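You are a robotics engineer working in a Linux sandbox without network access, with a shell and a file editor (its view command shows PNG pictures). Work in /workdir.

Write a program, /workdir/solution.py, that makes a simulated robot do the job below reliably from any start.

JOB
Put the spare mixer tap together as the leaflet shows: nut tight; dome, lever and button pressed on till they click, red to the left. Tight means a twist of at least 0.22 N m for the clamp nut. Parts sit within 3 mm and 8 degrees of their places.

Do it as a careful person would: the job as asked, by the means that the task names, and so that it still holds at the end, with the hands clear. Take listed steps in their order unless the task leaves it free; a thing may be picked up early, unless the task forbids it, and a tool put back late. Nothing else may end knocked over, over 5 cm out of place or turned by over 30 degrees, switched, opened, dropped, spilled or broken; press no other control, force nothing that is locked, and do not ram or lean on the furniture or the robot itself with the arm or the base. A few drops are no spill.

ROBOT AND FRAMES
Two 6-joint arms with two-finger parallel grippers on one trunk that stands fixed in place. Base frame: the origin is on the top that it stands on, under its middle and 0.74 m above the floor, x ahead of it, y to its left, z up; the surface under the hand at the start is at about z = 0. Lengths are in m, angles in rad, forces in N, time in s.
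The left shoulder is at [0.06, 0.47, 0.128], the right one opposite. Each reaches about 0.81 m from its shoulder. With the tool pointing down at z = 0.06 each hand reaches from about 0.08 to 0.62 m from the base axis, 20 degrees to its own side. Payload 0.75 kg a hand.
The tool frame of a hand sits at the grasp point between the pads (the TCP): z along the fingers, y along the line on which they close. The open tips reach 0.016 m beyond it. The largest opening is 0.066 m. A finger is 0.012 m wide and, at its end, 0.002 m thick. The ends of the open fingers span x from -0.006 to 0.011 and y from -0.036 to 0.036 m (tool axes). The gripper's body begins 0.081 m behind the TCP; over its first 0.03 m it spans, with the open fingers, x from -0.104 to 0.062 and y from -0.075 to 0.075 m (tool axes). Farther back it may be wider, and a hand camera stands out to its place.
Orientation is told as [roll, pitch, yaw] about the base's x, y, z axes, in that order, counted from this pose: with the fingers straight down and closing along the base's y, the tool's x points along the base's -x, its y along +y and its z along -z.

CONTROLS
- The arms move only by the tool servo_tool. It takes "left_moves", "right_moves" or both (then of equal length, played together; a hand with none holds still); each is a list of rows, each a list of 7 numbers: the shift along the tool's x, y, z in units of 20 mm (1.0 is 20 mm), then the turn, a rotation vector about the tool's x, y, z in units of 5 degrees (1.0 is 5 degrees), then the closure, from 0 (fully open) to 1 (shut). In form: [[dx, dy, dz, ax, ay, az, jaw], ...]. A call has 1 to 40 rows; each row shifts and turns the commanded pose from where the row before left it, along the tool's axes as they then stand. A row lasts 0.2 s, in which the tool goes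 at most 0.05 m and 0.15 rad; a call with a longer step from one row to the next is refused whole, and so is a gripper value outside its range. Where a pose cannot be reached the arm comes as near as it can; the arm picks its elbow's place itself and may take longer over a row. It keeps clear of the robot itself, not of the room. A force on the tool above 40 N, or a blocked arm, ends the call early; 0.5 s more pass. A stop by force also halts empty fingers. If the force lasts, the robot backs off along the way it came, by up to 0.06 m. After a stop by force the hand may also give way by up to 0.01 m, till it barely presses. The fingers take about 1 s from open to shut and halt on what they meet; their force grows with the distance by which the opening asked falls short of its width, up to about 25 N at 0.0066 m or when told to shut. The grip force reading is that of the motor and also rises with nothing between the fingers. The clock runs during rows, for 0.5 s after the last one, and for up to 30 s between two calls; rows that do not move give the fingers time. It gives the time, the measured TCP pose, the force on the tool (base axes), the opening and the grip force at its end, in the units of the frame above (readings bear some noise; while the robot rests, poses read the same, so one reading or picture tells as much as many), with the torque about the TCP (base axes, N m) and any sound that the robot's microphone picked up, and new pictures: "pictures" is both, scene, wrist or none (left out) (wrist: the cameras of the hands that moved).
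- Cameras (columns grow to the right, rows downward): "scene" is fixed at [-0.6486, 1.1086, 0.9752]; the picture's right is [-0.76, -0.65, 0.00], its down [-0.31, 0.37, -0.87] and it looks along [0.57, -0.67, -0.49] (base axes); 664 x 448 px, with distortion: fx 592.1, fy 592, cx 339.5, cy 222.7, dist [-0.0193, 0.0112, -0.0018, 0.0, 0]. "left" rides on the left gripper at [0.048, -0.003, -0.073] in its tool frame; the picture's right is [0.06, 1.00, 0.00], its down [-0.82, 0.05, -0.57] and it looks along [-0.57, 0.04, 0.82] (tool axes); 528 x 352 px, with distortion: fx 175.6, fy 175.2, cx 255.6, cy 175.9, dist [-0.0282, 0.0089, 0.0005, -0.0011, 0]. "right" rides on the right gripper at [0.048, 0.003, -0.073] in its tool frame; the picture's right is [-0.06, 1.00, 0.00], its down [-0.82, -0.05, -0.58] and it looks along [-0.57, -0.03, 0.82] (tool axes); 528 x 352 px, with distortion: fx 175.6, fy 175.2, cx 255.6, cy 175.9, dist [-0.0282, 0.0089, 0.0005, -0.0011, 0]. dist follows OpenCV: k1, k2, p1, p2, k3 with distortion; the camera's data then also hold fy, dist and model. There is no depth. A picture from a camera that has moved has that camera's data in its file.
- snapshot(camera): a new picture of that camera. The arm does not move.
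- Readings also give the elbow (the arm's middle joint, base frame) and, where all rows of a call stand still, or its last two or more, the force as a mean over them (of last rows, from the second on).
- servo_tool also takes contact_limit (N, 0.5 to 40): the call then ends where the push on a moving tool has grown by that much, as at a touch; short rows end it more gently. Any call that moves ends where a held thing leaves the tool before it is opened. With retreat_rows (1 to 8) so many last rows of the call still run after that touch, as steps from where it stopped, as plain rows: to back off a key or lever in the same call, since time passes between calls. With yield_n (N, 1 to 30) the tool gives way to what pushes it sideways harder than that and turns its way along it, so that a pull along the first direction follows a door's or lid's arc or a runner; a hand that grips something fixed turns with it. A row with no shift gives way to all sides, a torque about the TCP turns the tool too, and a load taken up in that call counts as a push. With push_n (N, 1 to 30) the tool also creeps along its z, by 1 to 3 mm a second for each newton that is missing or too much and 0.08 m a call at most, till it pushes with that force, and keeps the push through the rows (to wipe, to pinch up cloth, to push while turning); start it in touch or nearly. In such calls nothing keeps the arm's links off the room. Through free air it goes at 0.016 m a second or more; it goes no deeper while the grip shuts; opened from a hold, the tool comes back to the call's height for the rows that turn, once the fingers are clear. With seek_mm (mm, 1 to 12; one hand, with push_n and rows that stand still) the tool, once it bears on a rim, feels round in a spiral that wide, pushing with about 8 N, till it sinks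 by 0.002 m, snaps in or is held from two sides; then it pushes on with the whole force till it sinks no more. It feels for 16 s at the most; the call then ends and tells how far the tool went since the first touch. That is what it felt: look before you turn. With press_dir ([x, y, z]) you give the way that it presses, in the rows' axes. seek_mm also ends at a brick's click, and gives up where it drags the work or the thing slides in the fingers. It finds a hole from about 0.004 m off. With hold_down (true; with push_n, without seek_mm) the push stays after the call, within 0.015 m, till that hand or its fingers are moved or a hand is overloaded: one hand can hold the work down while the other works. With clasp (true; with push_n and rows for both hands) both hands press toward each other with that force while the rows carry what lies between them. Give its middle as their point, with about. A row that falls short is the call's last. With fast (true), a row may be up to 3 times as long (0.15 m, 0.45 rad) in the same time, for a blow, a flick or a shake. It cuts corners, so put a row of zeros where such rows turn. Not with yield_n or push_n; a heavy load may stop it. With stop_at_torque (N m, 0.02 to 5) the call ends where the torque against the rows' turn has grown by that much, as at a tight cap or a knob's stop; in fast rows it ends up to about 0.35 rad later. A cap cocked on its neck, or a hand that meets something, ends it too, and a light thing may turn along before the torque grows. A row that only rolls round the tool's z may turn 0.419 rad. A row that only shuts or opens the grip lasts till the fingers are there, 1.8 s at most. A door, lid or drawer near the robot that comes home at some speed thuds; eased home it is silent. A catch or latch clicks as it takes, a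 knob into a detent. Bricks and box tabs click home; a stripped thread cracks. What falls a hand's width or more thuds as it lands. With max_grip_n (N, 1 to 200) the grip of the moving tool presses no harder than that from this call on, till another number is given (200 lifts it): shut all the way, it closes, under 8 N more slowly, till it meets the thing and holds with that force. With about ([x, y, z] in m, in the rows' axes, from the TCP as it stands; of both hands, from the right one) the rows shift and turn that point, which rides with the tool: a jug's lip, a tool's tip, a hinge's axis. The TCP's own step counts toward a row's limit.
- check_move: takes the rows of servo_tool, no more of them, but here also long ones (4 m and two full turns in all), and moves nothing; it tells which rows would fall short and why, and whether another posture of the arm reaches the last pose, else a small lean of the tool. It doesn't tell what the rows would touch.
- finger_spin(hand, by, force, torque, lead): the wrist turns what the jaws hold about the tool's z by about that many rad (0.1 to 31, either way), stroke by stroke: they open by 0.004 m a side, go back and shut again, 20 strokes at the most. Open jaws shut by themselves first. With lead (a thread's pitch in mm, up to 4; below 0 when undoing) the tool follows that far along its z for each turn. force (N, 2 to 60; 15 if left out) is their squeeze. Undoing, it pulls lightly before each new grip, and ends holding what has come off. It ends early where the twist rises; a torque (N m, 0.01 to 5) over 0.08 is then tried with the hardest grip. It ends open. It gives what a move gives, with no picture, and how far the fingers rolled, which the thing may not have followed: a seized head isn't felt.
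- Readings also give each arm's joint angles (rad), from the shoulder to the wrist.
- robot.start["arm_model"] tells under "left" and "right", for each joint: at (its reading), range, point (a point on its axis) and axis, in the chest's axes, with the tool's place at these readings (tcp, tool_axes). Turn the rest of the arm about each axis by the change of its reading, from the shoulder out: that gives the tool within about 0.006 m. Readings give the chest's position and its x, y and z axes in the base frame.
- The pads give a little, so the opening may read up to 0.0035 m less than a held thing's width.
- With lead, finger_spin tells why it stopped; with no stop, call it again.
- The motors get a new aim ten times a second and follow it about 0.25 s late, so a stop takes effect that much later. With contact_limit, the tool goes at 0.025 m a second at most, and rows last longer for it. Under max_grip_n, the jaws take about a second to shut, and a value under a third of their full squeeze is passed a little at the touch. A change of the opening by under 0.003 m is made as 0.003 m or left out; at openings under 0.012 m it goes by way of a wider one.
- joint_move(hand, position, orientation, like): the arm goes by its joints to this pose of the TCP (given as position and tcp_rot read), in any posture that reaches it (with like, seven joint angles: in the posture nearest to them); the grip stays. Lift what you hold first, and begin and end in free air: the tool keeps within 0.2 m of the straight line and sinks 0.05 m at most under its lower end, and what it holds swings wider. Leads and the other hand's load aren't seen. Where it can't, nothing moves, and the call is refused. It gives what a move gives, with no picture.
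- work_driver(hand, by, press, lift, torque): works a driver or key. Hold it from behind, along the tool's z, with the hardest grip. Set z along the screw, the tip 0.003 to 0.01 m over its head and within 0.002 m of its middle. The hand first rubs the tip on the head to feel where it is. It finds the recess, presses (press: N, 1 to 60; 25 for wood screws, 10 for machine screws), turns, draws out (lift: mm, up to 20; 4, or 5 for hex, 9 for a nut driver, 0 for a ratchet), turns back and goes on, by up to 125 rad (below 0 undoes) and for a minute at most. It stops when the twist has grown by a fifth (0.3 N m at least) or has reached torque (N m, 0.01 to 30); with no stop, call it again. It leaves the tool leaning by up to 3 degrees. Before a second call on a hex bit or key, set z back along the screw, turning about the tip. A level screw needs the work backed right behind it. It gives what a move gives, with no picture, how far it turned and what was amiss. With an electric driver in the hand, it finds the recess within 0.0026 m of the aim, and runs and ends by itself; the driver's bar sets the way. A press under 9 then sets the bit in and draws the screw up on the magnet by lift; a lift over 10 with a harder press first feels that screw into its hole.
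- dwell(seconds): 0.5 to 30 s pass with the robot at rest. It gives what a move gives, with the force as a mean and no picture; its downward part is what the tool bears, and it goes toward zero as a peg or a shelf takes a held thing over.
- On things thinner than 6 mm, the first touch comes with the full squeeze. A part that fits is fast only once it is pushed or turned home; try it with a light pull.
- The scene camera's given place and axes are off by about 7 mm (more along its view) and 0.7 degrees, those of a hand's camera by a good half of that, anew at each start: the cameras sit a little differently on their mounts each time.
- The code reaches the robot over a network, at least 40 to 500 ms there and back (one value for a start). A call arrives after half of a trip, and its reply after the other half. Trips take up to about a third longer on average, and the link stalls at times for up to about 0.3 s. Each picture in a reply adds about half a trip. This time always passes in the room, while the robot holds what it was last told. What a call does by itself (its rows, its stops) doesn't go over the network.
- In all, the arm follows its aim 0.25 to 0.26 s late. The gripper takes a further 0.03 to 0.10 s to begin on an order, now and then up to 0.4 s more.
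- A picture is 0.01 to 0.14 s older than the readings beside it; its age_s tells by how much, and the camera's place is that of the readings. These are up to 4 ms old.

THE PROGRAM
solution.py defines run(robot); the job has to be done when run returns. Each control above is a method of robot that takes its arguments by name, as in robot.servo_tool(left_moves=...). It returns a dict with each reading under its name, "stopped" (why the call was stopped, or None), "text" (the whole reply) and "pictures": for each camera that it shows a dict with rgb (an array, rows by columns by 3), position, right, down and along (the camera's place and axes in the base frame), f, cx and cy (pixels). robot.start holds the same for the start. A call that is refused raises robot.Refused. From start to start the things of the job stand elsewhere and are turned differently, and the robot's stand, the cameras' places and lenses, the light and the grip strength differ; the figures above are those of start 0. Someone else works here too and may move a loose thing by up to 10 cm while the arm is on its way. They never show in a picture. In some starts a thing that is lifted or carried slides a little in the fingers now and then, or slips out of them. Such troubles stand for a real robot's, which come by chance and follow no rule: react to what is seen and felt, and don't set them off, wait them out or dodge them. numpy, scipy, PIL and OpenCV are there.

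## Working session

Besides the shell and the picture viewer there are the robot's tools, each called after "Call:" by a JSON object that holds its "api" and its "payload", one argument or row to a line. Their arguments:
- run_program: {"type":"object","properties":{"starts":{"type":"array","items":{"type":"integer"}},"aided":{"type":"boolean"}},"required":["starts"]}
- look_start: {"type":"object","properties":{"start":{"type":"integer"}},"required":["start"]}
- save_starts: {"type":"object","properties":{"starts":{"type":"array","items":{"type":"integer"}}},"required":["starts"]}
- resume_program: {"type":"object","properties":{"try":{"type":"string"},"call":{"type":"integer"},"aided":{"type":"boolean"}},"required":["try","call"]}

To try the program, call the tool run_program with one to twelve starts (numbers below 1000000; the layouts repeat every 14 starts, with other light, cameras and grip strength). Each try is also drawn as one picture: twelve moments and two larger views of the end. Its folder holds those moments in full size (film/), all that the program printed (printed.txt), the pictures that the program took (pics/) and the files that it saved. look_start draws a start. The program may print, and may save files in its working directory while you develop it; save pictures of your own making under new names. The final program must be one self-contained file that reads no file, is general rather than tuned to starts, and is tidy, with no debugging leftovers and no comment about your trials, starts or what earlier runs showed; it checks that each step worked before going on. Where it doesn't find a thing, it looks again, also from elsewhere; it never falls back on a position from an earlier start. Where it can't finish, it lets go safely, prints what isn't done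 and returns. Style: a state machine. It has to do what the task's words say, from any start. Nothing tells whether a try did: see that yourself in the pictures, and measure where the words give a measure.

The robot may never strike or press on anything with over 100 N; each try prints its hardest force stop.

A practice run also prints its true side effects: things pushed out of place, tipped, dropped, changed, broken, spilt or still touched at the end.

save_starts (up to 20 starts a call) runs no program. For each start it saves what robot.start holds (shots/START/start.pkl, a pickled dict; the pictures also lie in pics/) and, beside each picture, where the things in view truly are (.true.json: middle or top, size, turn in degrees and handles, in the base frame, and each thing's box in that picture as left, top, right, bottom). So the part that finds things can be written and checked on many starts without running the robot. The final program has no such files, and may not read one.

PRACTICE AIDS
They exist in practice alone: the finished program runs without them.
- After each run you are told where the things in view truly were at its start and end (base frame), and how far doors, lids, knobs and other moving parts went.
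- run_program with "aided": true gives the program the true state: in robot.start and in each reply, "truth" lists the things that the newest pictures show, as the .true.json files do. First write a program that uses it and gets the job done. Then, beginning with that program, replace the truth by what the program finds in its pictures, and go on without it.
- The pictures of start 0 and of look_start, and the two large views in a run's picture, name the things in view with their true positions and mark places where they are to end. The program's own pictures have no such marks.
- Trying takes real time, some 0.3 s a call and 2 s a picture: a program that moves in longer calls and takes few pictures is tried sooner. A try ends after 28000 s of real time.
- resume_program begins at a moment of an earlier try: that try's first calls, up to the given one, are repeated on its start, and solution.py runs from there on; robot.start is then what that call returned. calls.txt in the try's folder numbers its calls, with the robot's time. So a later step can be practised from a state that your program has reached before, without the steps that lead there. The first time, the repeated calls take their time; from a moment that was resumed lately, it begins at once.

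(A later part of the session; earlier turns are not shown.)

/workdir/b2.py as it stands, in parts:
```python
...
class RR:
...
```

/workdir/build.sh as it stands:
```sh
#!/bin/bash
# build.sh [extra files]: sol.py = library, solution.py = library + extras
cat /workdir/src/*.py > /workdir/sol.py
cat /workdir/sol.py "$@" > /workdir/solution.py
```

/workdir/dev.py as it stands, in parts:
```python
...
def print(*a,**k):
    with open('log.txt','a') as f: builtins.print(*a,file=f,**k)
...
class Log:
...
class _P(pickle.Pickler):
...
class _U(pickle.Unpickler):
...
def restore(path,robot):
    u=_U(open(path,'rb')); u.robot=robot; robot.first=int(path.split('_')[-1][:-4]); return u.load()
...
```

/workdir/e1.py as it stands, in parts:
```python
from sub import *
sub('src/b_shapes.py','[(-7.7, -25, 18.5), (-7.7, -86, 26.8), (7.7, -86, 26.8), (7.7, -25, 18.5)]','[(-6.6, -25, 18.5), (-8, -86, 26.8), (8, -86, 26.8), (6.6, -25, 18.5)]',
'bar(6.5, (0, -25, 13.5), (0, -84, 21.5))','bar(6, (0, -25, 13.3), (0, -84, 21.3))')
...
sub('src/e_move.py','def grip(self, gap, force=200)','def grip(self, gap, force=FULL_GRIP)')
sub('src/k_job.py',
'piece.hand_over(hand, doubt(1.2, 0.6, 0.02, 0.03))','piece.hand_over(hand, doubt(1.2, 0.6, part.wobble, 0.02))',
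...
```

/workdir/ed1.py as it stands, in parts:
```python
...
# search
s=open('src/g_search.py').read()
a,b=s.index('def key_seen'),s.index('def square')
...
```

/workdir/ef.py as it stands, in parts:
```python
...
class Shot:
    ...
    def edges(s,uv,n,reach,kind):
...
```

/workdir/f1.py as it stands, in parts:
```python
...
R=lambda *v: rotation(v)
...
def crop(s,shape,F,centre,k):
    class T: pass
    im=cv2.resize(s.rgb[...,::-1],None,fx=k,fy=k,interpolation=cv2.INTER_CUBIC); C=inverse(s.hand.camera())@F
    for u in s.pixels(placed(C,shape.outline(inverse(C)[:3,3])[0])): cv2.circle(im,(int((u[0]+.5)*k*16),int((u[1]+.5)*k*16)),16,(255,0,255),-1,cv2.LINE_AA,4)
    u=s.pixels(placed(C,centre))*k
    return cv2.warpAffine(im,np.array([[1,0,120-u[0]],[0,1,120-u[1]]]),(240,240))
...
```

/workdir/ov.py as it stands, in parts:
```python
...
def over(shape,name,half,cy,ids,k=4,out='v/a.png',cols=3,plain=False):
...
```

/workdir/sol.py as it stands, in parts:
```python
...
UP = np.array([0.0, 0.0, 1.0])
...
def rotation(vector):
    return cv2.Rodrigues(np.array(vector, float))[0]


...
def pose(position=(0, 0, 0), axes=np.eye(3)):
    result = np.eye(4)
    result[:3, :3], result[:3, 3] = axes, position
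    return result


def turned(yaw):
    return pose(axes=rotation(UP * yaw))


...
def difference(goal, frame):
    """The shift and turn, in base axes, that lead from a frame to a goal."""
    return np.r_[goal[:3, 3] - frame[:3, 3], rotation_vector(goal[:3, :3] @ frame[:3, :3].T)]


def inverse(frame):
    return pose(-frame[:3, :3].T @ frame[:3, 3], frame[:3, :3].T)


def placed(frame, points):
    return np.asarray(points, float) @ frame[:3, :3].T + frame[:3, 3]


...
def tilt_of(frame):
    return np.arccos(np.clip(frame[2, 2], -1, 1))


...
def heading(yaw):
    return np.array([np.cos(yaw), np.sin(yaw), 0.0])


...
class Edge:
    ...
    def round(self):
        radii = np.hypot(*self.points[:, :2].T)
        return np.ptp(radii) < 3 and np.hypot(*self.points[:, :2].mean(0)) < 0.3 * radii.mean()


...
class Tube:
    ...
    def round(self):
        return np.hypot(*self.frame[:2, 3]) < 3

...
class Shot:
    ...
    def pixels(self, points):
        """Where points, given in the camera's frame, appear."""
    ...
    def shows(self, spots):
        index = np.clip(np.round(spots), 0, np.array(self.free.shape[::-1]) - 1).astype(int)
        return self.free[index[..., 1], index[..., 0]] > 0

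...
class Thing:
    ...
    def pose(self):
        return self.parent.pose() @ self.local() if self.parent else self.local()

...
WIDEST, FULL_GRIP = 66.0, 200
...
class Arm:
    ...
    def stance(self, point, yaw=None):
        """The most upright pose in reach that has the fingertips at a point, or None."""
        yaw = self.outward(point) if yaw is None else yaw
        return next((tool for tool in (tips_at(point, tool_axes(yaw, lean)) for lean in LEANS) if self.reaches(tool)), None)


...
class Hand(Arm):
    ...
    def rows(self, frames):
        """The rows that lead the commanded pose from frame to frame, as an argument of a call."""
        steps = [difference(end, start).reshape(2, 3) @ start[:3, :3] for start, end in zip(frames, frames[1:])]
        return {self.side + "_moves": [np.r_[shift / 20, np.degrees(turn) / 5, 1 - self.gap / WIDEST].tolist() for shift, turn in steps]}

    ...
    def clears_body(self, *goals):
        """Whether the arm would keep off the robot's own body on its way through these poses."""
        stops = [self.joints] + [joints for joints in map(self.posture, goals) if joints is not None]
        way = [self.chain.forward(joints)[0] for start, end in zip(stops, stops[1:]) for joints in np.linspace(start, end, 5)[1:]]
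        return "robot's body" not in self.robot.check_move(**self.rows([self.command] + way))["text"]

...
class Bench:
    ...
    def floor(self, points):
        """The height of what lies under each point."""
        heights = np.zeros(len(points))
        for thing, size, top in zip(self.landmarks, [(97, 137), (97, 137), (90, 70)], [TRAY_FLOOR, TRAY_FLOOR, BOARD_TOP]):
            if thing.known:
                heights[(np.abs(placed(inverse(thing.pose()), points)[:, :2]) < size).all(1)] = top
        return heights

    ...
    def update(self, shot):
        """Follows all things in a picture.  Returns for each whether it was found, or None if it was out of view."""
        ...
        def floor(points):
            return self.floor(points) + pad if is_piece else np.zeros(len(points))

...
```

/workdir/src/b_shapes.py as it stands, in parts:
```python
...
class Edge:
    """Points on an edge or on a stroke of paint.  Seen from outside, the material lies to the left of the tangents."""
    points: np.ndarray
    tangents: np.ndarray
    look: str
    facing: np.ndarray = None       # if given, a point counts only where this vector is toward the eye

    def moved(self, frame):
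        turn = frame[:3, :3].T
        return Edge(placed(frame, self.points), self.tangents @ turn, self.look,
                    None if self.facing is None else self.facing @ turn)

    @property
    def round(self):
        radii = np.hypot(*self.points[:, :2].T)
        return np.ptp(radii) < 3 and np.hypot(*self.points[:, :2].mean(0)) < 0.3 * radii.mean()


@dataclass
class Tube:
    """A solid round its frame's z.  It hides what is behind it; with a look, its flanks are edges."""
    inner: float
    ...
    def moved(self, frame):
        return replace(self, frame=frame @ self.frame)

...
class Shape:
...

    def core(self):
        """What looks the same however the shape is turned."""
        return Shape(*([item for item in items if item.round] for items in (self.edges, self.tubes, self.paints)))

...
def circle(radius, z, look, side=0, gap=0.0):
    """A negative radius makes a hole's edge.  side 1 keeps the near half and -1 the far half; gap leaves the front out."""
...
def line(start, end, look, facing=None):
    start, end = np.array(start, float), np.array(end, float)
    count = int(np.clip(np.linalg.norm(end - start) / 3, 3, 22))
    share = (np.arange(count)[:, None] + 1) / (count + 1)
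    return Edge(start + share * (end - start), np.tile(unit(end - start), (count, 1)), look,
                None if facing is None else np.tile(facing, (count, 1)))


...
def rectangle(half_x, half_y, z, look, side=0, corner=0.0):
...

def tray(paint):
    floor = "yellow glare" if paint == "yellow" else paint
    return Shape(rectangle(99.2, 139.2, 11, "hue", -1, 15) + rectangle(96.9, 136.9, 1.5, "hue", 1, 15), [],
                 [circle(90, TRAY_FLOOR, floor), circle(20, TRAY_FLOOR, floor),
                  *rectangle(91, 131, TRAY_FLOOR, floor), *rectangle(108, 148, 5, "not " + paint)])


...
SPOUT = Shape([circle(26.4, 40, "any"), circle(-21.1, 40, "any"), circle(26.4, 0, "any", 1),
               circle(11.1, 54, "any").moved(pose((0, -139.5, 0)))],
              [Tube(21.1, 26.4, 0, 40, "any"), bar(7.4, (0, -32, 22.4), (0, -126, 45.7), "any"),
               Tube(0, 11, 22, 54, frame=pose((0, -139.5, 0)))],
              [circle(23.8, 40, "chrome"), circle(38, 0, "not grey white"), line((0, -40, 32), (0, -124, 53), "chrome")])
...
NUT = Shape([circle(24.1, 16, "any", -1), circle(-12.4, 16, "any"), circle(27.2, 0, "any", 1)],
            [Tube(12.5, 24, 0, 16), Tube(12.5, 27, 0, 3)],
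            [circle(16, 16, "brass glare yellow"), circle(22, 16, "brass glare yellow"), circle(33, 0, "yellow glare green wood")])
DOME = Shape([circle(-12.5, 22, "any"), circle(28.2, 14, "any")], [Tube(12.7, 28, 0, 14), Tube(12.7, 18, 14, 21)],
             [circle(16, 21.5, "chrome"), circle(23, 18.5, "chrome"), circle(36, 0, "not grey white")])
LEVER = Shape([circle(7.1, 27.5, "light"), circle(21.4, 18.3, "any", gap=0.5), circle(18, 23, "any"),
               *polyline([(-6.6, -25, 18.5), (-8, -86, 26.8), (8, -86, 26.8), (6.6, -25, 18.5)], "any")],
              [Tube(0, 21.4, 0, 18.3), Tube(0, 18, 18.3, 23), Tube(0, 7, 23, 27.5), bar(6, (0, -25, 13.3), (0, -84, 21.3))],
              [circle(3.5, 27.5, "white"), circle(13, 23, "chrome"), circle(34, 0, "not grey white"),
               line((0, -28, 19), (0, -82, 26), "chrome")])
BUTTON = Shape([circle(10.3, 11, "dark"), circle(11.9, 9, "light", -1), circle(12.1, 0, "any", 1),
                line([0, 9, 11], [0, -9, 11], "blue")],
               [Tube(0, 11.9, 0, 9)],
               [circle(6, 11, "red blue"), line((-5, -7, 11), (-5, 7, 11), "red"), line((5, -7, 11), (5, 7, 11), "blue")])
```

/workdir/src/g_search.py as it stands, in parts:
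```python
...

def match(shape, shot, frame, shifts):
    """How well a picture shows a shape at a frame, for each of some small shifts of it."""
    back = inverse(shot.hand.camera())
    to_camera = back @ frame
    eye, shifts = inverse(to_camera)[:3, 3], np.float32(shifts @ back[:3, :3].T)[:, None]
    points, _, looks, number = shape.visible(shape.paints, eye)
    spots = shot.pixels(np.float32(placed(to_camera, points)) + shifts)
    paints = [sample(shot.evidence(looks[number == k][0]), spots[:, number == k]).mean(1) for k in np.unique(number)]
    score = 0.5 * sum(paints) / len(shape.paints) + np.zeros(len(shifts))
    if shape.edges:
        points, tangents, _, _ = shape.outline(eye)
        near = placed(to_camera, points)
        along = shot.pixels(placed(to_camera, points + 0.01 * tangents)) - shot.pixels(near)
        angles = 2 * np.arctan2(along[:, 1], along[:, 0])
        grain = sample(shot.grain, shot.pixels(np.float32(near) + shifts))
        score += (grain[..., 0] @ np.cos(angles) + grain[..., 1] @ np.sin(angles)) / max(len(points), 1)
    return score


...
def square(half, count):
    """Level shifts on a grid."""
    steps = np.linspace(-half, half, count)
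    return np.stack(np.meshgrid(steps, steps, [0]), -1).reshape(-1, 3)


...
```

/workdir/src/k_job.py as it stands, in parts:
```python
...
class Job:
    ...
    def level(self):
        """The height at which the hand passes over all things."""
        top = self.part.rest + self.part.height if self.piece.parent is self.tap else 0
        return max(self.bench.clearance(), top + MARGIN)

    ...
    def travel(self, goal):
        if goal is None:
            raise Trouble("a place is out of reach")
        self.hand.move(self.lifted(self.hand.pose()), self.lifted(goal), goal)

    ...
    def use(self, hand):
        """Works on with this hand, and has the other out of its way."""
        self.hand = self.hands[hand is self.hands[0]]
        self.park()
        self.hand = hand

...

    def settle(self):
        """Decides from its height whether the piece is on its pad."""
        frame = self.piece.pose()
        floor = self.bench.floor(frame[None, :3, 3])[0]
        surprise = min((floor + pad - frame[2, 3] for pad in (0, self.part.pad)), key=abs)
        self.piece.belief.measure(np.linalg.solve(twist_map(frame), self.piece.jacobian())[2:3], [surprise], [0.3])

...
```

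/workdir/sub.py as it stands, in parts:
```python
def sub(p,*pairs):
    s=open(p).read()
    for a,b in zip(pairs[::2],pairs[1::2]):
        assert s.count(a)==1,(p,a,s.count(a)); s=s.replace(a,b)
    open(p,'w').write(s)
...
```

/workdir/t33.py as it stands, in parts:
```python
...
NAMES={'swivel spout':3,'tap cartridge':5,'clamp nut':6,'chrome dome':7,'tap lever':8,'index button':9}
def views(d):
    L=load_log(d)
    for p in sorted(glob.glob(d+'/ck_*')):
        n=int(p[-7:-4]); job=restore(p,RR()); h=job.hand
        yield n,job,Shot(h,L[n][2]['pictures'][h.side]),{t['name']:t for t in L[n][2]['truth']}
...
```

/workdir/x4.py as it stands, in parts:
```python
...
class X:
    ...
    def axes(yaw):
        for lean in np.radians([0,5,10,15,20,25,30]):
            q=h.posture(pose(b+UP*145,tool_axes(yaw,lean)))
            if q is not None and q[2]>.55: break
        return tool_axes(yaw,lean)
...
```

View /workdir/v/a.png

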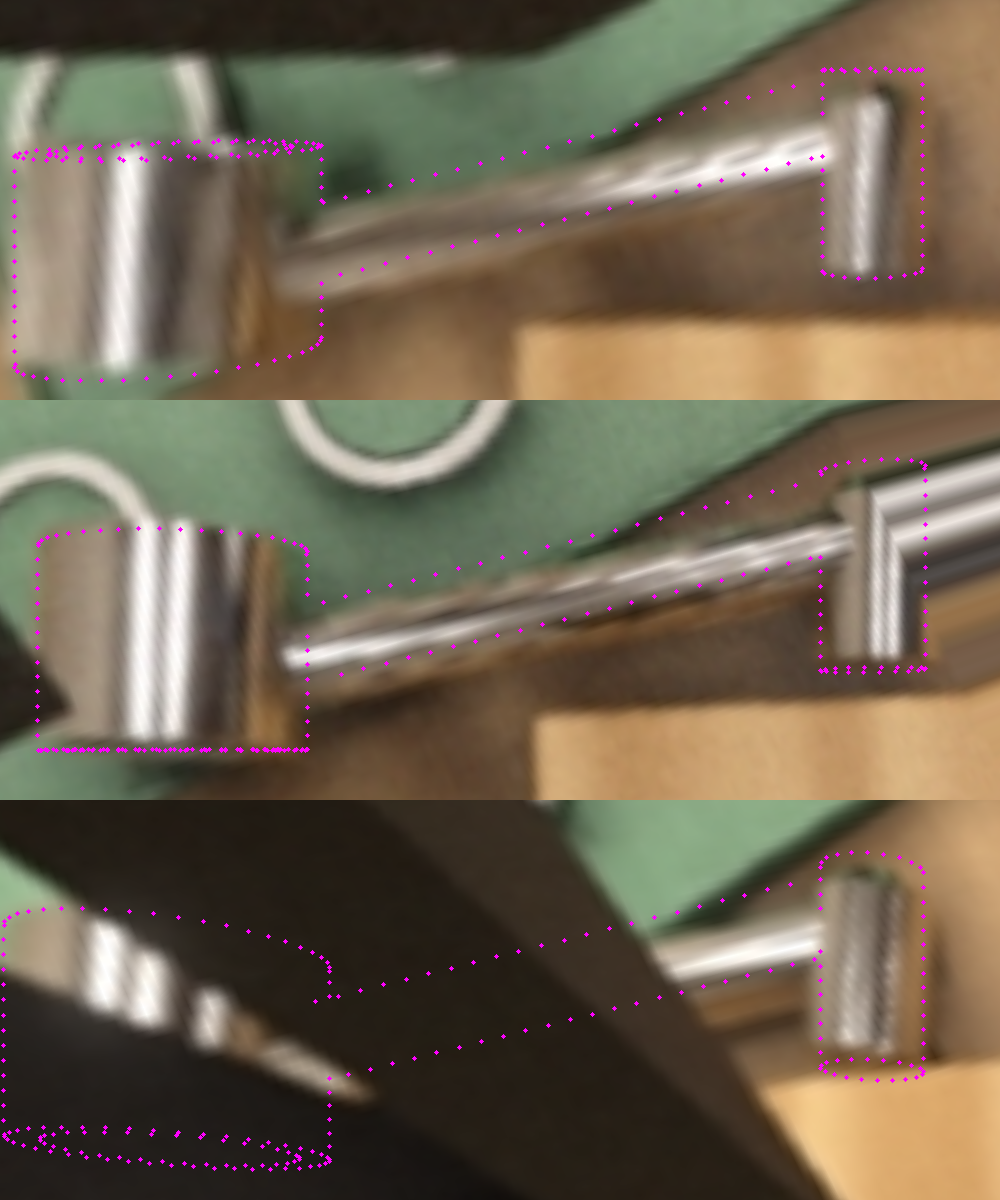

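```bash
cd /workdir && cp -r src bak/src_068 && cat sub.py && cat >> src/b_shapes.py <<'E'

# The parts as they look when they have fallen over.  On its side, chrome shows stripes along each tube.
NOZZLE = Tube(0, 11, 20, 54, frame=pose((0, -139.5, 0)))
SPOUT_UPTURNED = Shape([circle(26.4, 0, "any"), circle(-21.1, 0, "any"), circle(26.4, 40, "any", 1),
                        circle(11.1, 20, "any").moved(NOZZLE.frame)], [*SPOUT.tubes[:2], NOZZLE],
                       [circle(23.8, 0, "chrome"), circle(38, 40, "not grey white"), line((0, -40, 16.5), (0, -124, 37), "chrome")])
SPOUT_ON_SIDE = Shape([circle(26.4, 0, "any"), circle(26.4, 40, "any"), *stripes(SPOUT.tubes[0]), *stripes(NOZZLE),
                       *(circle(11.1, z, "any").moved(NOZZLE.frame) for z in (20, 54))], SPOUT_UPTURNED.tubes,
                      [line((x * side, y0, z0), (x * side, y1, z1), "chrome", (side, 0, 0)) for side in (-1, 1)
                       for x, y0, z0, y1, z1 in ((26.5, 0, 3, 0, 37), (7.5, -40, 24.4, -124, 45.2))])
NUT_UPTURNED = Shape([circle(27, 0, "any"), circle(-21, 0, "any"), circle(-12.4, 14, "any"), circle(24.1, 16, "any", 1)],
                     [Tube(12.5, 24, 14, 16), Tube(21, 24, 0, 16), Tube(21, 27, 0, 3)],
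                     [circle(24, 0, "brass glare yellow"), circle(17, 14, "brass"), circle(33, 16, "yellow glare green wood")])
DOME_UPTURNED = Shape([circle(28, 0, "any"), circle(-26, 0, "any"), circle(-12.5, 21, "any")], [Tube(26, 28, 0, 14)],
                      [circle(27, 0, "chrome"), circle(19, 18, "chrome black"), circle(38, 14, "not grey white")])
LEVER_UPTURNED = Shape([circle(21.4, 0, "any"), circle(21.4, 18.3, "any", 1, 0.5), *rectangle(4.6, 4.6, 0, "any"), *LEVER.edges[3:]],
                       LEVER.tubes[:1], [circle(2, 0, "black"), circle(14, 0, "chrome"), line((0, -28, 13), (0, -82, 20), "chrome")])
BUTTON_UPTURNED = Shape([circle(11.9, 0, "any"), circle(-7.3, 0, "any")], BUTTON.tubes,
                        [circle(9.6, 0, "white"), circle(4, 0, "white grey"), circle(19, 9, "not grey white")])
BUTTON_ON_SIDE = Shape([circle(11.9, 0, "any"), circle(11.9, 9, "any")], [Tube(0, 11.9, 0, 9, "any")],
                       [circle(12, 4.5, "white grey", 1), circle(18, 0, "not grey white").moved(pose(UP * 5, rotation([0, np.pi / 2, 0])))])
E
python3 - <<'E'
from sub import *
sub('src/b_shapes.py','''def tray(paint):''','''def stripes(tube):
    """Lines along the two sides of a tube that face x and -x."""
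    sides = [heading(angle + turn) for angle in (-0.3, 0, 0.3) for turn in (0, np.pi)]
    return [line(tube.outer * side + UP * tube.bottom, tube.outer * side + UP * tube.top, "any", side).moved(tube.frame) for side in sides]


def tray(paint):''')
sub('src/b_shapes.py','''    def core(self):''','''    @property
    def points(self):
        return np.vstack([edge.points for edge in self.edges])

    @property
    def centre(self):
        return (self.points.min(0) + self.points.max(0)) / 2

    def core(self):''')
sub('src/g_search.py','''def match(shape, shot, frame, shifts):
    """How well a picture shows a shape at a frame, for each of some small shifts of it."""
    back = inverse(shot.hand.camera())
''','''def match(shape, shot, frame, shifts, camera=None):
    """How well a picture shows a shape at a frame, for each of some small shifts of it.

    camera is where the picture was taken, if the hand has moved since."""
    back = inverse(shot.hand.camera() if camera is None else camera)
''')
E
cat > src/g_tumble.py <<'E'
# ---------------------------------------------------------------- searching for a part that has fallen

def joint_match(shape, views, frame, shifts):
    """As match, over several pictures, each with its camera.  What few of them show counts for less."""
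    points, total, shown = placed(frame, shape.points[::5]), np.zeros(len(shifts)), 0.7
    for shot, camera in views:
        near = placed(inverse(camera), points)
        share = np.mean(shot.shows(shot.pixels(near)) & (near[:, 2] > 40))
        if share:
            total, shown = total + match(shape, shot, frame, shifts, camera), shown + share
    return total / shown


def first_guesses(shape, axes, views, floor, middle, radius):
    """Where the last picture suggests that a shape lies in an attitude, however it is turned."""
    (shot, camera), centre, cell = views[-1], shape.centre, square(47.5, 20)
    arms = (shape.points - centre) @ axes.T
    round_about = abs(axes[2, 2]) > 0.99 and abs(centre[1]) < 3
    yaws = [0] if round_about else np.arange(0, 2 * np.pi, min(11 / np.abs(arms).max(), 0.4))
    guesses = []
    for place in square(200, 5) + middle * [1, 1, 0]:
        near = placed(inverse(camera), place + cell)
        if np.abs(place - middle)[:2].max() <= radius and shot.shows(shot.pixels(near)).any() and near[:, 2].min() > 60:
            shifts = cell + UP * floor(place + cell)[:, None]
            for yaw in yaws:
                frame = pose(place - UP * arms[:, 2].min()) @ turned(yaw) @ pose(-axes @ centre, axes)
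                scores = match(shape, shot, frame, shifts, camera)
                guesses.append((scores.max(), pose(shifts[scores.argmax()]) @ frame))
    better = []
    for _, frame in sorted(guesses, key=lambda guess: -guess[0])[:16]:
        ray = placed(frame, centre) - camera[:3, 3]
        shifts = np.linspace(-10, 30, 9)[:, None] * ray / ray[2]
        scores = joint_match(shape, views, frame, shifts)
        better.append((scores.max(), pose(shifts[scores.argmax()]) @ frame))
    return [frame for _, frame in sorted(better, key=lambda guess: -guess[0])[:3]]


def polish(shape, views, floor, frame):
    """The score and the pose to which a random search leads from a frame.  The shape should touch the floor."""
    random, centre, best = np.random.default_rng(0), shape.centre, -np.inf
    for scale in np.geomspace(1, 0.1, 100):
        trial = frame @ pose(centre, rotation(0.25 * scale * random.random() * random.normal(size=3))) @ pose(-centre)
        shifts, points = 4 * scale * random.normal(size=(60, 3)), placed(trial, shape.points)
        gaps = (points[:, 2] - floor(points)).min() + shifts[:, 2]
        scores = joint_match(shape, views, trial, shifts) - 0.002 * np.maximum(gaps, -10 * (gaps + 3))
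        if scores.max() > best:
            best, frame = scores.max(), pose(shifts[scores.argmax()]) @ trial
    return best, frame


def search_fallen(attitudes, views, floor, middle, radius):
    """The scores, poses and shapes, best first, of a part that may lie in any of these attitudes near a point."""
    fits = [(*polish(shape, views, floor, frame), shape) for axes, shape in attitudes
            for frame in first_guesses(shape, axes, views, floor, middle, radius)]
    return sorted(fits, key=lambda fit: -fit[0])


E
./build.sh; cat > f4.py <<'E'
from f1 import *
U=R(0,np.pi,0); I=np.eye(3); S1,S2=R(0,1.57,0),R(0,-1.57,0)
AT={3:[(I,SPOUT),(R(.8,0,0),SPOUT),(U,SPOUT_UPTURNED),(S1,SPOUT_ON_SIDE),(S2,SPOUT_ON_SIDE)],6:[(I,NUT),(U,NUT_UPTURNED)],7:[(I,DOME),(U,DOME_UPTURNED)],
 8:[(I,LEVER),(R(.3,0,0)@U,LEVER_UPTURNED)],9:[(I,BUTTON),(U,BUTTON_UPTURNED),(S1,BUTTON_ON_SIDE)]}
if __name__=='__main__':
  for k in map(int,sys.argv[1:]):
    name=[n for n in NAMES if NAMES[n]==k][0]; rows=[]
    for d in sorted(glob.glob('runs/068_*')):
        c=[]
        for n,job,s,T in views(d):
            if name in T:
                p=np.array(T[name]['centre'])*1e3; u=s.pixels(placed(inverse(s.hand.camera()),p))
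                c.append((np.hypot(*(u-[256,130]))+500*(not s.shows(u+[[0,0],[12,12],[-12,12],[0,-12]]).all()),p,job,s,T[name],n))
        c.sort(key=lambda a:a[0]); row=[np.zeros((240,240,3),np.uint8)]*3; c=c[:3]
        if c:
            q,p,job,s,t,n=c[0]; shots=[(a[3],a[3].hand.camera()) for a in c[::-1]]
            t0=time.time(); out=search_fallen(AT[k],shots,job.bench.floor,p+[13,9,0],0); seen=[]
            for a,F,sh in out:
                if all(sh is not b for _,_,b in seen): seen.append((a,F,sh))
            print(k,d[-7:],n,'true',t['tilt'],'|',' '.join('%.2f d%.0f t%.0f,'%(a,np.linalg.norm(placed(F,sh.centre)-p),np.degrees(tilt_of(F))) for a,F,sh in seen),'%.0fs'%(time.time()-t0),flush=True)
            for i,a in enumerate(c): row[i]=crop(a[3],out[0][2],out[0][1],out[0][2].centre,1.6 if k==3 else 2.4 if k==8 else 4)
        rows.append(np.vstack(row))
    cv2.imwrite(f'v/f{k}.png',np.hstack(rows))
E
export OMP_NUM_THREADS=1 OPENBLAS_NUM_THREADS=1; (python3 f4.py 3 > v/f3.txt &  python3 f4.py 9 6 7 8 > v/f9.txt; wait); cat v/f3.txt v/f9.txt
```

```text
def sub(p,*pairs):
    s=open(p).read()
    for a,b in zip(pairs[::2],pairs[1::2]):
        assert s.count(a)==1,(p,a,s.count(a)); s=s.replace(a,b)
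    open(p,'w').write(s)
def between(p,a,b,new):
    s=open(p).read(); assert s.count(a)==1,(a,s.count(a)); i=s.index(a); j=s.index(b,i+1) if b else len(s); open(p,'w').write(s[:i]+new+s[j:])
3 _start1 166 true 26 | 0.78 d11 t26, 0.72 d14 t156, 0.33 d21 t110, 11s
3 start10 157 true 177 | 0.78 d24 t26, 0.70 d26 t166, 0.34 d13 t76, 12s
3 _start2 155 true 158 | 0.73 d3 t162, 0.67 d7 t20, 0.34 d19 t77, 11s
3 _start5 187 true 17 | 0.76 d6 t21, 0.64 d10 t179, 0.42 d40 t86, 11s
3 _start7 149 true 90 | 0.55 d9 t15, 0.54 d11 t170, 0.53 d10 t88, 11s
3 _start8 160 true 8 | 0.68 d5 t7, 0.59 d10 t173, 0.34 d16 t101, 11s
9 _start1 164 true 90 | 0.63 d2 t91, 0.61 d6 t146, 0.09 d75 t37, 1s
9 start10 155 true 180 | 0.96 d6 t175, 0.93 d3 t26, 0.18 d3 t17, 2s
9 _start2 157 true 180 | 0.88 d8 t174, 0.56 d57 t65, 0.09 d5 t7, 2s
9 _start5 192 true 180 | 0.78 d8 t176, 0.72 d4 t54, 0.10 d2 t23, 1s
9 _start7 149 true 180 | 0.94 d6 t176, 0.72 d5 t76, 0.16 d3 t14, 2s
9 _start8 156 true 180 | 0.83 d6 t173, 0.61 d5 t94, 0.21 d71 t28, 2s
6 _start1 173 true 180 | 0.35 d27 t63, 0.29 d14 t159, 1s
6 start10 170 true 0 | 0.87 d5 t9, 0.55 d5 t163, 2s
6 _start2 164 true 36 | 0.76 d5 t24, 0.54 d7 t167, 1s
6 _start5 196 true 0 | 0.46 d61 t14, 0.16 d49 t161, 1s
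6 _start7 164 true 4 | 0.98 d3 t5, 0.59 d8 t173, 1s
6 _start8 171 true 167 | 0.91 d4 t163, 0.81 d4 t15, 1s
7 _start1 175 true 61 | 0.37 d35 t161, 0.34 d21 t34, 1s
7 start10 170 true 156 | 0.62 d5 t154, 0.35 d38 t7, 1s
7 _start2 164 true 16 | 0.26 d21 t163, 0.24 d28 t6, 1s
7 _start5 194 true 0 | 0.74 d9 t3, 0.57 d4 t175, 1s
7 _start7 162 true 0 | 0.81 d7 t4, 0.57 d5 t178, 1s
7 _start8 167 true 180 | 0.85 d5 t177, 0.58 d4 t23, 1s
8 _start1 179 true 141 | 0.32 d11 t18, 0.31 d5 t168, 3s
8 start10 164 true 157 | 0.75 d7 t162, 0.43 d35 t28, 3s
8 _start2 168 true 0 | 0.72 d9 t5, 0.28 d29 t160, 3s
8 _start5 196 true 165 | 0.53 d2 t174, 0.50 d13 t17, 3s
8 _start7 158 true 28 | 0.69 d10 t34, 0.45 d3 t151, 3s
8 _start8 165 true 0 | 0.73 d8 t3, 0.52 d7 t160, 3s
```

```bash
cd /workdir && python3 - <<'E'
from sub import *
sub('src/k_job.py','''    def settle(self):''','''    def views_of(self, place):
        """Pictures of a place on the table from three sides, each with its camera."""
        views = []
        for hand in sorted(self.hands, key=lambda hand: -hand.sign * place[1]):
            outward = hand.outward(place)
            for roll, offset in ((0.5, (-15, -95)), (-0.5, (-15, 95)), (0, (-30, 0)), (0, (-100, 0))):
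                point = place * [1, 1, 0] + rotation(UP * outward) @ (*offset, max(self.level(), 150))
                tool = hand.stance(point, outward + roll)
                if len(views) < 3 and tool is not None and hand.clears_body(tool):
                    self.use(hand)
                    hand.gap = WIDEST
                    self.travel(tool)
                    shot = hand.shot()
                    self.bench.update(shot)
                    views.append((shot, hand.camera()))
        return views

    def settle(self):''')
E
cat > x8.py <<'E'
# ---- dev: aimed views of scattered parts
def run(robot):
    robot=Log(robot); key=int(round(robot.start['time_s']*10))
    for d in ('1','2','5','7','8','10'):
        d='/workdir/runs/068_start'+d; L=pickle.load(open(d+'/log.pkl','rb'))
        if abs(L[-1][2]['time_s']-robot.start['time_s'])<.6 and np.allclose(L[-1][2]['right_position'],robot.start['right_position'],atol=1e-3): break
    else: raise Exception('no run')
    job=restore(d+'/ck_%03d.pkl'%(len(L)-1),robot); T={}
    for e in L[-40:]: T.update({t['name']:t for t in e[2].get('truth',[])})
    rnd=np.random.default_rng(key); out=[]
    try:
        for name in ('swivel spout','index button','clamp nut','chrome dome','tap lever'):
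            if name not in T: continue
            p=np.array(T[name]['centre'])*1e3+rnd.normal(size=3)*[12,12,0]
            try: V=job.views_of(p)
            except Trouble as t: print(name,t); continue
            out.append((name,T[name],p,V,job.bench)); print(name,len(V))
        _P(open('views.pkl','wb')).dump(out)
    except Exception: print(traceback.format_exc())
E
./build.sh dev.py x8.py; for s in 1 2 5 7 8 10; do ls runs/068_start$s/ck_* | tail -1; tail -1 runs/068_start$s/calls.txt | cut -c1-80; done
```

```text
runs/068_start1/ck_179.pkl
179 357.4 s servo_tool
runs/068_start2/ck_168.pkl
168 350.4 s servo_tool
runs/068_start5/ck_196.pkl
196 433.5 s servo_tool
runs/068_start7/ck_164.pkl
164 324.3 s servo_tool
runs/068_start8/ck_171.pkl
171 366.4 s servo_tool
runs/068_start10/ck_170.pkl
170 326.1 s servo_tool
```

Call:
{"api": "resume_program", "payload": {
  "try": "068_start7",
  "call": 164,
  "aided": true
}}

```text
start 7: the program ran to its end; ended at 411 s after 47 calls; force stops 0; side effects: none; picture: runs/070_start7/film.png
truly, at the start (base frame, m): tap body middle [0.318, -0.013, 0.054], turned -67.0 degrees; base seal middle [0.254, 0.185, 0.014], turned -94.0 degrees; chrome plinth middle [0.242, -0.21, 0.009], turned -90.0 degrees; bearing ring middle [0.342, 0.18, 0.015], turned -94.0 degrees; swivel spout middle [0.38, 0.266, 0.033], turned -94.0 degrees; bearing ring middle [0.43, 0.175, 0.015], turned -94.0 degrees; tap cartridge middle [0.417, -0.298, 0.036], turned -90.0 degrees; clamp nut middle [0.33, -0.21, 0.012], turned -90.0 degrees; chrome dome middle [0.418, -0.21, 0.015], turned -90.0 degrees; tap lever middle [0.283, -0.298, 0.018], turned -90.0 degrees; index button middle [0.24, 0.275, 0.01],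 turned -94.0 degrees; green tray middle [0.345, 0.224, 0.013], turned -94.0 degrees; yellow tray middle [0.331, -0.254, 0.006], turned -90.0 degrees; tap leaflet middle [0.61, 0.004, 0.133], turned -91.0 degrees
truly, at the end (base frame, m): tap body middle [0.318, -0.013, 0.054], turned -67.0 degrees; base seal middle [0.255, 0.186, 0.014], turned -93.0 degrees; chrome plinth middle [0.244, -0.212, 0.009], turned -91.0 degrees; bearing ring middle [0.343, 0.181, 0.015], turned -93.0 degrees; swivel spout middle [0.347, 0.12, 0.027], turned -153.0 degrees; bearing ring middle [0.432, 0.178, 0.015], turned -95.0 degrees; tap cartridge middle [0.385, -0.266, 0.036], turned -87.0 degrees; clamp nut middle [0.193, -0.195, 0.02], turned -93.0 degrees; chrome dome middle [0.379, -0.188, 0.015], turned -95.0 degrees; tap lever middle [0.205, -0.127, 0.013], turned -130.0 degrees; index button middle [0.211, 0.109, 0.006], turned 165.0 degrees; yellow tray middle [0.331, -0.254, 0.006], turned -90.0 degrees; green tray middle [0.346, 0.225, 0.013], turned -93.0 degrees; tap leaflet middle [0.61, 0.004, 0.133], turned -91.0 degrees
```

Call:
{"api": "resume_program", "payload": {
  "try": "068_start10",
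  "call": 170,
  "aided": true
}}

```text
start 10: the program ran to its end; ended at 403 s after 47 calls; force stops 1, the hardest at 42 N; side effects: none; picture: runs/071_start10/film.png
truly, at the start (base frame, m): tap body middle [0.331, -0.007, 0.054], turned 109.0 degrees; base seal middle [0.252, 0.191, 0.014], turned -90.0 degrees; chrome plinth middle [0.249, -0.229, 0.009], turned -84.0 degrees; bearing ring middle [0.34, 0.191, 0.015], turned -90.0 degrees; swivel spout middle [0.372, 0.279, 0.033], turned -90.0 degrees; bearing ring middle [0.428, 0.191, 0.015], turned -90.0 degrees; tap cartridge middle [0.432, -0.299, 0.036], turned -84.0 degrees; clamp nut middle [0.337, -0.22, 0.012], turned -84.0 degrees; chrome dome middle [0.424, -0.212, 0.015], turned -84.0 degrees; tap lever middle [0.298, -0.313, 0.018], turned -84.0 degrees; index button middle [0.217, 0.363, 0.006], turned -86.0 degrees; green tray middle [0.34, 0.235, 0.013], turned -90.0 degrees; yellow tray middle [0.341, -0.264, 0.006], turned -84.0 degrees; tap leaflet middle [0.615, -0.015, 0.133], turned -90.0 degrees
truly, at the end (base frame, m): tap body middle [0.331, -0.007, 0.054], turned 109.0 degrees; base seal middle [0.252, 0.191, 0.014], turned -90.0 degrees; chrome plinth middle [0.252, -0.223, 0.009], turned -84.0 degrees; bearing ring middle [0.34, 0.192, 0.015], turned -89.0 degrees; swivel spout middle [0.302, 0.15, 0.028], turned 115.0 degrees; bearing ring middle [0.428, 0.191, 0.015], turned -90.0 degrees; tap cartridge middle [0.383, -0.19, 0.036], turned -93.0 degrees; clamp nut middle [0.343, -0.219, 0.012], turned -86.0 degrees; chrome dome middle [0.285, -0.209, 0.021], turned 173.0 degrees; tap lever middle [0.353, -0.157, 0.021], turned -57.0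 degrees; index button middle [0.3, 0.099, 0.006], turned 73.0 degrees; yellow tray middle [0.344, -0.258, 0.006], turned -84.0 degrees; green tray middle [0.34, 0.235, 0.013], turned -90.0 degrees; tap leaflet middle [0.615, -0.015, 0.133], turned -90.0 degrees; yellow tea towel middle [0.288, -0.587, 0.028], its own corners [[0.285, -0.63, 0.001], [0.256, -0.708, 0.001], [0.338, -0.592, 0.001], [0.334, -0.453, 0.001]], 19% lying open
```

Call:
{"api": "resume_program", "payload": {
  "try": "068_start8",
  "call": 171,
  "aided": true
}}

```text
start 8: the program ran to its end; ended at 457 s after 47 calls; force stops 0; side effects: none; picture: runs/072_start8/film.png
truly, at the start (base frame, m): tap body middle [0.328, -0.013, 0.054], turned 28.0 degrees; base seal middle [0.26, 0.174, 0.014], turned -89.0 degrees; chrome plinth middle [0.24, -0.239, 0.009], turned -83.0 degrees; bearing ring middle [0.348, 0.176, 0.015], turned -89.0 degrees; swivel spout middle [0.378, 0.265, 0.033], turned -89.0 degrees; bearing ring middle [0.436, 0.178, 0.015], turned -89.0 degrees; tap cartridge middle [0.424, -0.304, 0.036], turned -83.0 degrees; clamp nut middle [0.327, -0.227, 0.012], turned -83.0 degrees; chrome dome middle [0.414, -0.216, 0.015], turned -83.0 degrees; tap lever middle [0.291, -0.321, 0.018], turned -83.0 degrees; index button middle [0.238, 0.262, 0.01], turned -89.0 degrees; yellow tray middle [0.333, -0.271, 0.006], turned -83.0 degrees; green tray middle [0.347, 0.22, 0.013], turned -89.0 degrees; tap leaflet middle [0.606, -0.041, 0.133], turned -91.0 degrees; yellow tea towel middle [0.288, -0.587, 0.028], its own corners [[0.285, -0.63, 0.001], [0.256, -0.708, 0.001], [0.338, -0.592, 0.001], [0.334, -0.453, 0.001]], 19% lying open
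truly, at the end (base frame, m): tap body middle [0.328, -0.013, 0.054], turned 28.0 degrees; base seal middle [0.26, 0.174, 0.014], turned -89.0 degrees; chrome plinth middle [0.24, -0.239, 0.009], turned -83.0 degrees; bearing ring middle [0.347, 0.177, 0.015], turned -89.0 degrees; swivel spout middle [0.426, 0.19, 0.034], turned -87.0 degrees; bearing ring middle [0.445, 0.181, 0.014], turned -83.0 degrees; tap cartridge middle [0.424, -0.304, 0.036], turned -83.0 degrees; clamp nut middle [0.274, -0.206, 0.017], turned 113.0 degrees; chrome dome middle [0.415, -0.116, 0.011], turned -35.0 degrees; tap lever middle [0.218, -0.137, 0.014], turned -82.0 degrees; index button middle [0.278, 0.106, 0.006], turned -22.0 degrees; yellow tray middle [0.333, -0.271, 0.006], turned -83.0 degrees; green tray middle [0.347, 0.22, 0.013], turned -89.0 degrees; tap leaflet middle [0.606, -0.041, 0.133], turned -91.0 degrees
```

Call:
{"api": "resume_program", "payload": {
  "try": "068_start1",
  "call": 179,
  "aided": true
}}

```text
start 1: the program ran to its end; ended at 439 s after 47 calls; force stops 0; side effects: none; picture: runs/073_start1/film.png
truly, at the start (base frame, m): tap body middle [0.29, -0.002, 0.054], turned 135.0 degrees; base seal middle [0.249, 0.197, 0.014], turned -91.0 degrees; chrome plinth middle [0.252, -0.218, 0.009], turned -89.0 degrees; bearing ring middle [0.337, 0.196, 0.015], turned -91.0 degrees; swivel spout middle [0.371, 0.283, 0.033], turned -91.0 degrees; bearing ring middle [0.425, 0.194, 0.015], turned -91.0 degrees; tap cartridge middle [0.428, -0.303, 0.036], turned -89.0 degrees; clamp nut middle [0.34, -0.216, 0.012], turned -89.0 degrees; chrome dome middle [0.428, -0.214, 0.015], turned -89.0 degrees; tap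 lever middle [0.294, -0.305, 0.018], turned -89.0 degrees; index button middle [0.26, 0.381, 0.006], turned 152.0 degrees; yellow tray middle [0.341, -0.26, 0.006], turned -89.0 degrees; green tray middle [0.337, 0.24, 0.013], turned -91.0 degrees; tap leaflet middle [0.604, -0.001, 0.133], turned -90.0 degrees; yellow tea towel middle [0.288, -0.587, 0.028], its own corners [[0.285, -0.63, 0.001], [0.256, -0.708, 0.001], [0.338, -0.592, 0.001], [0.334, -0.452, 0.001]], 19% lying open
truly, at the end (base frame, m): tap body middle [0.29, -0.002, 0.054], turned 135.0 degrees; base seal middle [0.249, 0.197, 0.014], turned -91.0 degrees; chrome plinth middle [0.251, -0.225, 0.009], turned -93.0 degrees; bearing ring middle [0.336, 0.197, 0.015], turned -88.0 degrees; swivel spout middle [0.287, 0.161, 0.03], turned -101.0 degrees; bearing ring middle [0.425, 0.194, 0.015], turned -91.0 degrees; tap cartridge middle [0.372, -0.102, 0.032], turned -87.0 degrees; clamp nut middle [0.106, -0.133, 0.008], turned -143.0 degrees; chrome dome middle [0.362, -0.111, 0.045], turned -55.0 degrees; tap lever middle [0.231, -0.194, 0.024], turned 118.0 degrees; index button middle [0.261, 0.124, 0.012], turned 105.0 degrees; yellow tray middle [0.342, -0.261, 0.006], turned -88.0 degrees; green tray middle [0.337, 0.24, 0.013], turned -91.0 degrees; yellow tea towel middle [0.288, -0.587, 0.028], its own corners [[0.285, -0.63, 0.001], [0.256, -0.708, 0.001], [0.338, -0.592, 0.001], [0.334, -0.452, 0.001]], 19% lying open; tap leaflet middle [0.604, -0.001, 0.133], turned -90.0 degrees
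```

```bash
cd /workdir && tail -n 8 runs/07[0-3]_*/log.txt | cut -c1-200
```

```text
==> runs/070_start7/log.txt <==
swivel spout 3
index button 3
clamp nut 3
chrome dome 3
tap lever 3

==> runs/071_start10/log.txt <==
swivel spout 3
index button 3
clamp nut 3
chrome dome 3
tap lever 3

==> runs/072_start8/log.txt <==
swivel spout 3
index button 3
clamp nut 3
chrome dome 3
tap lever 3

==> runs/073_start1/log.txt <==
swivel spout 3
index button 3
clamp nut 3
chrome dome 3
tap lever 3
```

```bash
cd /workdir && ./build.sh && cat > f5.py <<'E'
from f4 import *
import sol
def data(k):
    name=[n for n in NAMES if NAMES[n]==k][0]
    for p in sorted(glob.glob('runs/07*/views.pkl')):
        u=b2._U(open(p,'rb')); u.robot=RR()
        for n,t,guess,V,bench in u.load():
            if n==name: yield p[5:16],t,guess,V,bench
import b2
def test(k,att,radius=0,pic=True):
    rows=[]
    for d,t,guess,V,bench in data(k):
        p=np.array(t['centre'])*1e3; t0=time.time(); out=sol.search_fallen(att,V,bench.floor,guess,radius); seen=[]
        for a,F,sh in out:
            if all(np.abs(difference(F@pose(sh.centre),G@pose(sh.centre))/[20,20,20,.6,.6,.6 if k in (3,8) else 9]).max()>1 and (k in (3,8) or abs(tilt_of(F)-tilt_of(G))>.5) for _,G,b in seen): seen.append((a,F,sh))
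        print(k,d,'true',t['tilt'],'|',' '.join('%.2f d%.0f t%.0f,'%(a,np.linalg.norm(placed(F,sh.centre)-p),np.degrees(tilt_of(F))) for a,F,sh in seen[:4]),'%.0fs'%(time.time()-t0),flush=True)
        rows.append(np.vstack([crop(s,out[0][2],inverse(c@inverse(s.hand.camera()))@out[0][1],out[0][2].centre,1.2 if k==3 else 2 if k==8 else 3) for s,c in V]))
    cv2.imwrite(f'v/f{k}.png',np.hstack(rows))
if __name__=='__main__':
    for k in map(int,sys.argv[1:]): test(k,AT[k])
E
export OMP_NUM_THREADS=1 OPENBLAS_NUM_THREADS=1; (python3 f5.py 3 > v/f3.txt &  python3 f5.py 9 6 7 8 > v/f9.txt; wait); cat v/f3.txt v/f9.txt
```

```text
3 070_start7/ true 90 | 0.56 d11 t165, 0.55 d3 t92, 0.50 d26 t37, 0.41 d8 t91, 8s
3 071_start10 true 177 | 0.72 d6 t174, 0.68 d10 t19, 0.34 d35 t46, 0.29 d15 t89, 8s
3 072_start8/ true 8 | 0.69 d6 t8, 0.56 d11 t172, 0.43 d26 t8, 0.29 d26 t47, 7s
3 073_start1/ true 26 | 0.81 d4 t28, 0.72 d6 t162, 0.39 d36 t54, 0.37 d14 t170, 7s
9 070_start7/ true 180 | 0.90 d4 t43, 0.88 d6 t170, 1s
9 071_start10 true 180 | 0.95 d5 t169, 0.89 d2 t34, 0.81 d4 t127, 1s
9 072_start8/ true 180 | 0.98 d7 t174, 0.90 d5 t31, 1s
9 073_start1/ true 90 | 0.71 d4 t105, 0.65 d8 t147, 0.06 d5 t24, 1s
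6 070_start7/ true 4 | 0.93 d2 t2, 0.59 d9 t175, 1s
6 071_start10 true 0 | 0.81 d3 t12, 0.55 d5 t166, 1s
6 072_start8/ true 167 | 0.90 d4 t165, 0.88 d5 t9, 1s
6 073_start1/ true 180 | 0.94 d5 t0, 0.73 d5 t174, 1s
7 070_start7/ true 0 | 0.80 d6 t8, 0.60 d4 t177, 1s
7 071_start10 true 156 | 0.74 d4 t159, 0.68 d13 t24, 1s
7 072_start8/ true 180 | 0.79 d3 t179, 0.75 d3 t21, 1s
7 073_start1/ true 61 | 0.37 d23 t149, 0.34 d31 t37, 1s
8 070_start7/ true 28 | 0.66 d8 t29, 0.50 d31 t24, 0.35 d11 t165, 2s
8 071_start10 true 157 | 0.74 d6 t159, 0.39 d58 t29, 0.38 d36 t27, 0.33 d53 t19, 2s
8 072_start8/ true 0 | 0.64 d10 t4, 0.56 d12 t162, 0.55 d44 t10, 2s
8 073_start1/ true 141 | 0.68 d3 t143, 0.53 d4 t172, 0.41 d3 t17, 0.30 d47 t45, 2s
```

```bash
cd /workdir && cat > f6.py <<'E'
from f5 import *
rows=[]
for k,which,kk in ((6,(2,3),5),(7,(1,2),5),(9,(0,2),9)):
  D=list(data(k))
  for i in which:
    d,t,guess,V,bench=D[i]; out=sol.search_fallen(AT[k][1:2],V,bench.floor,guess,0); a,F,sh=out[0]
    rows.append(np.vstack([crop(s,sh,inverse(c@inverse(s.hand.camera()))@F,sh.centre,kk) for s,c in V]))
cv2.imwrite('v/a.png',np.hstack(rows))
E
python3 f6.py
```

```text
(no output)
```

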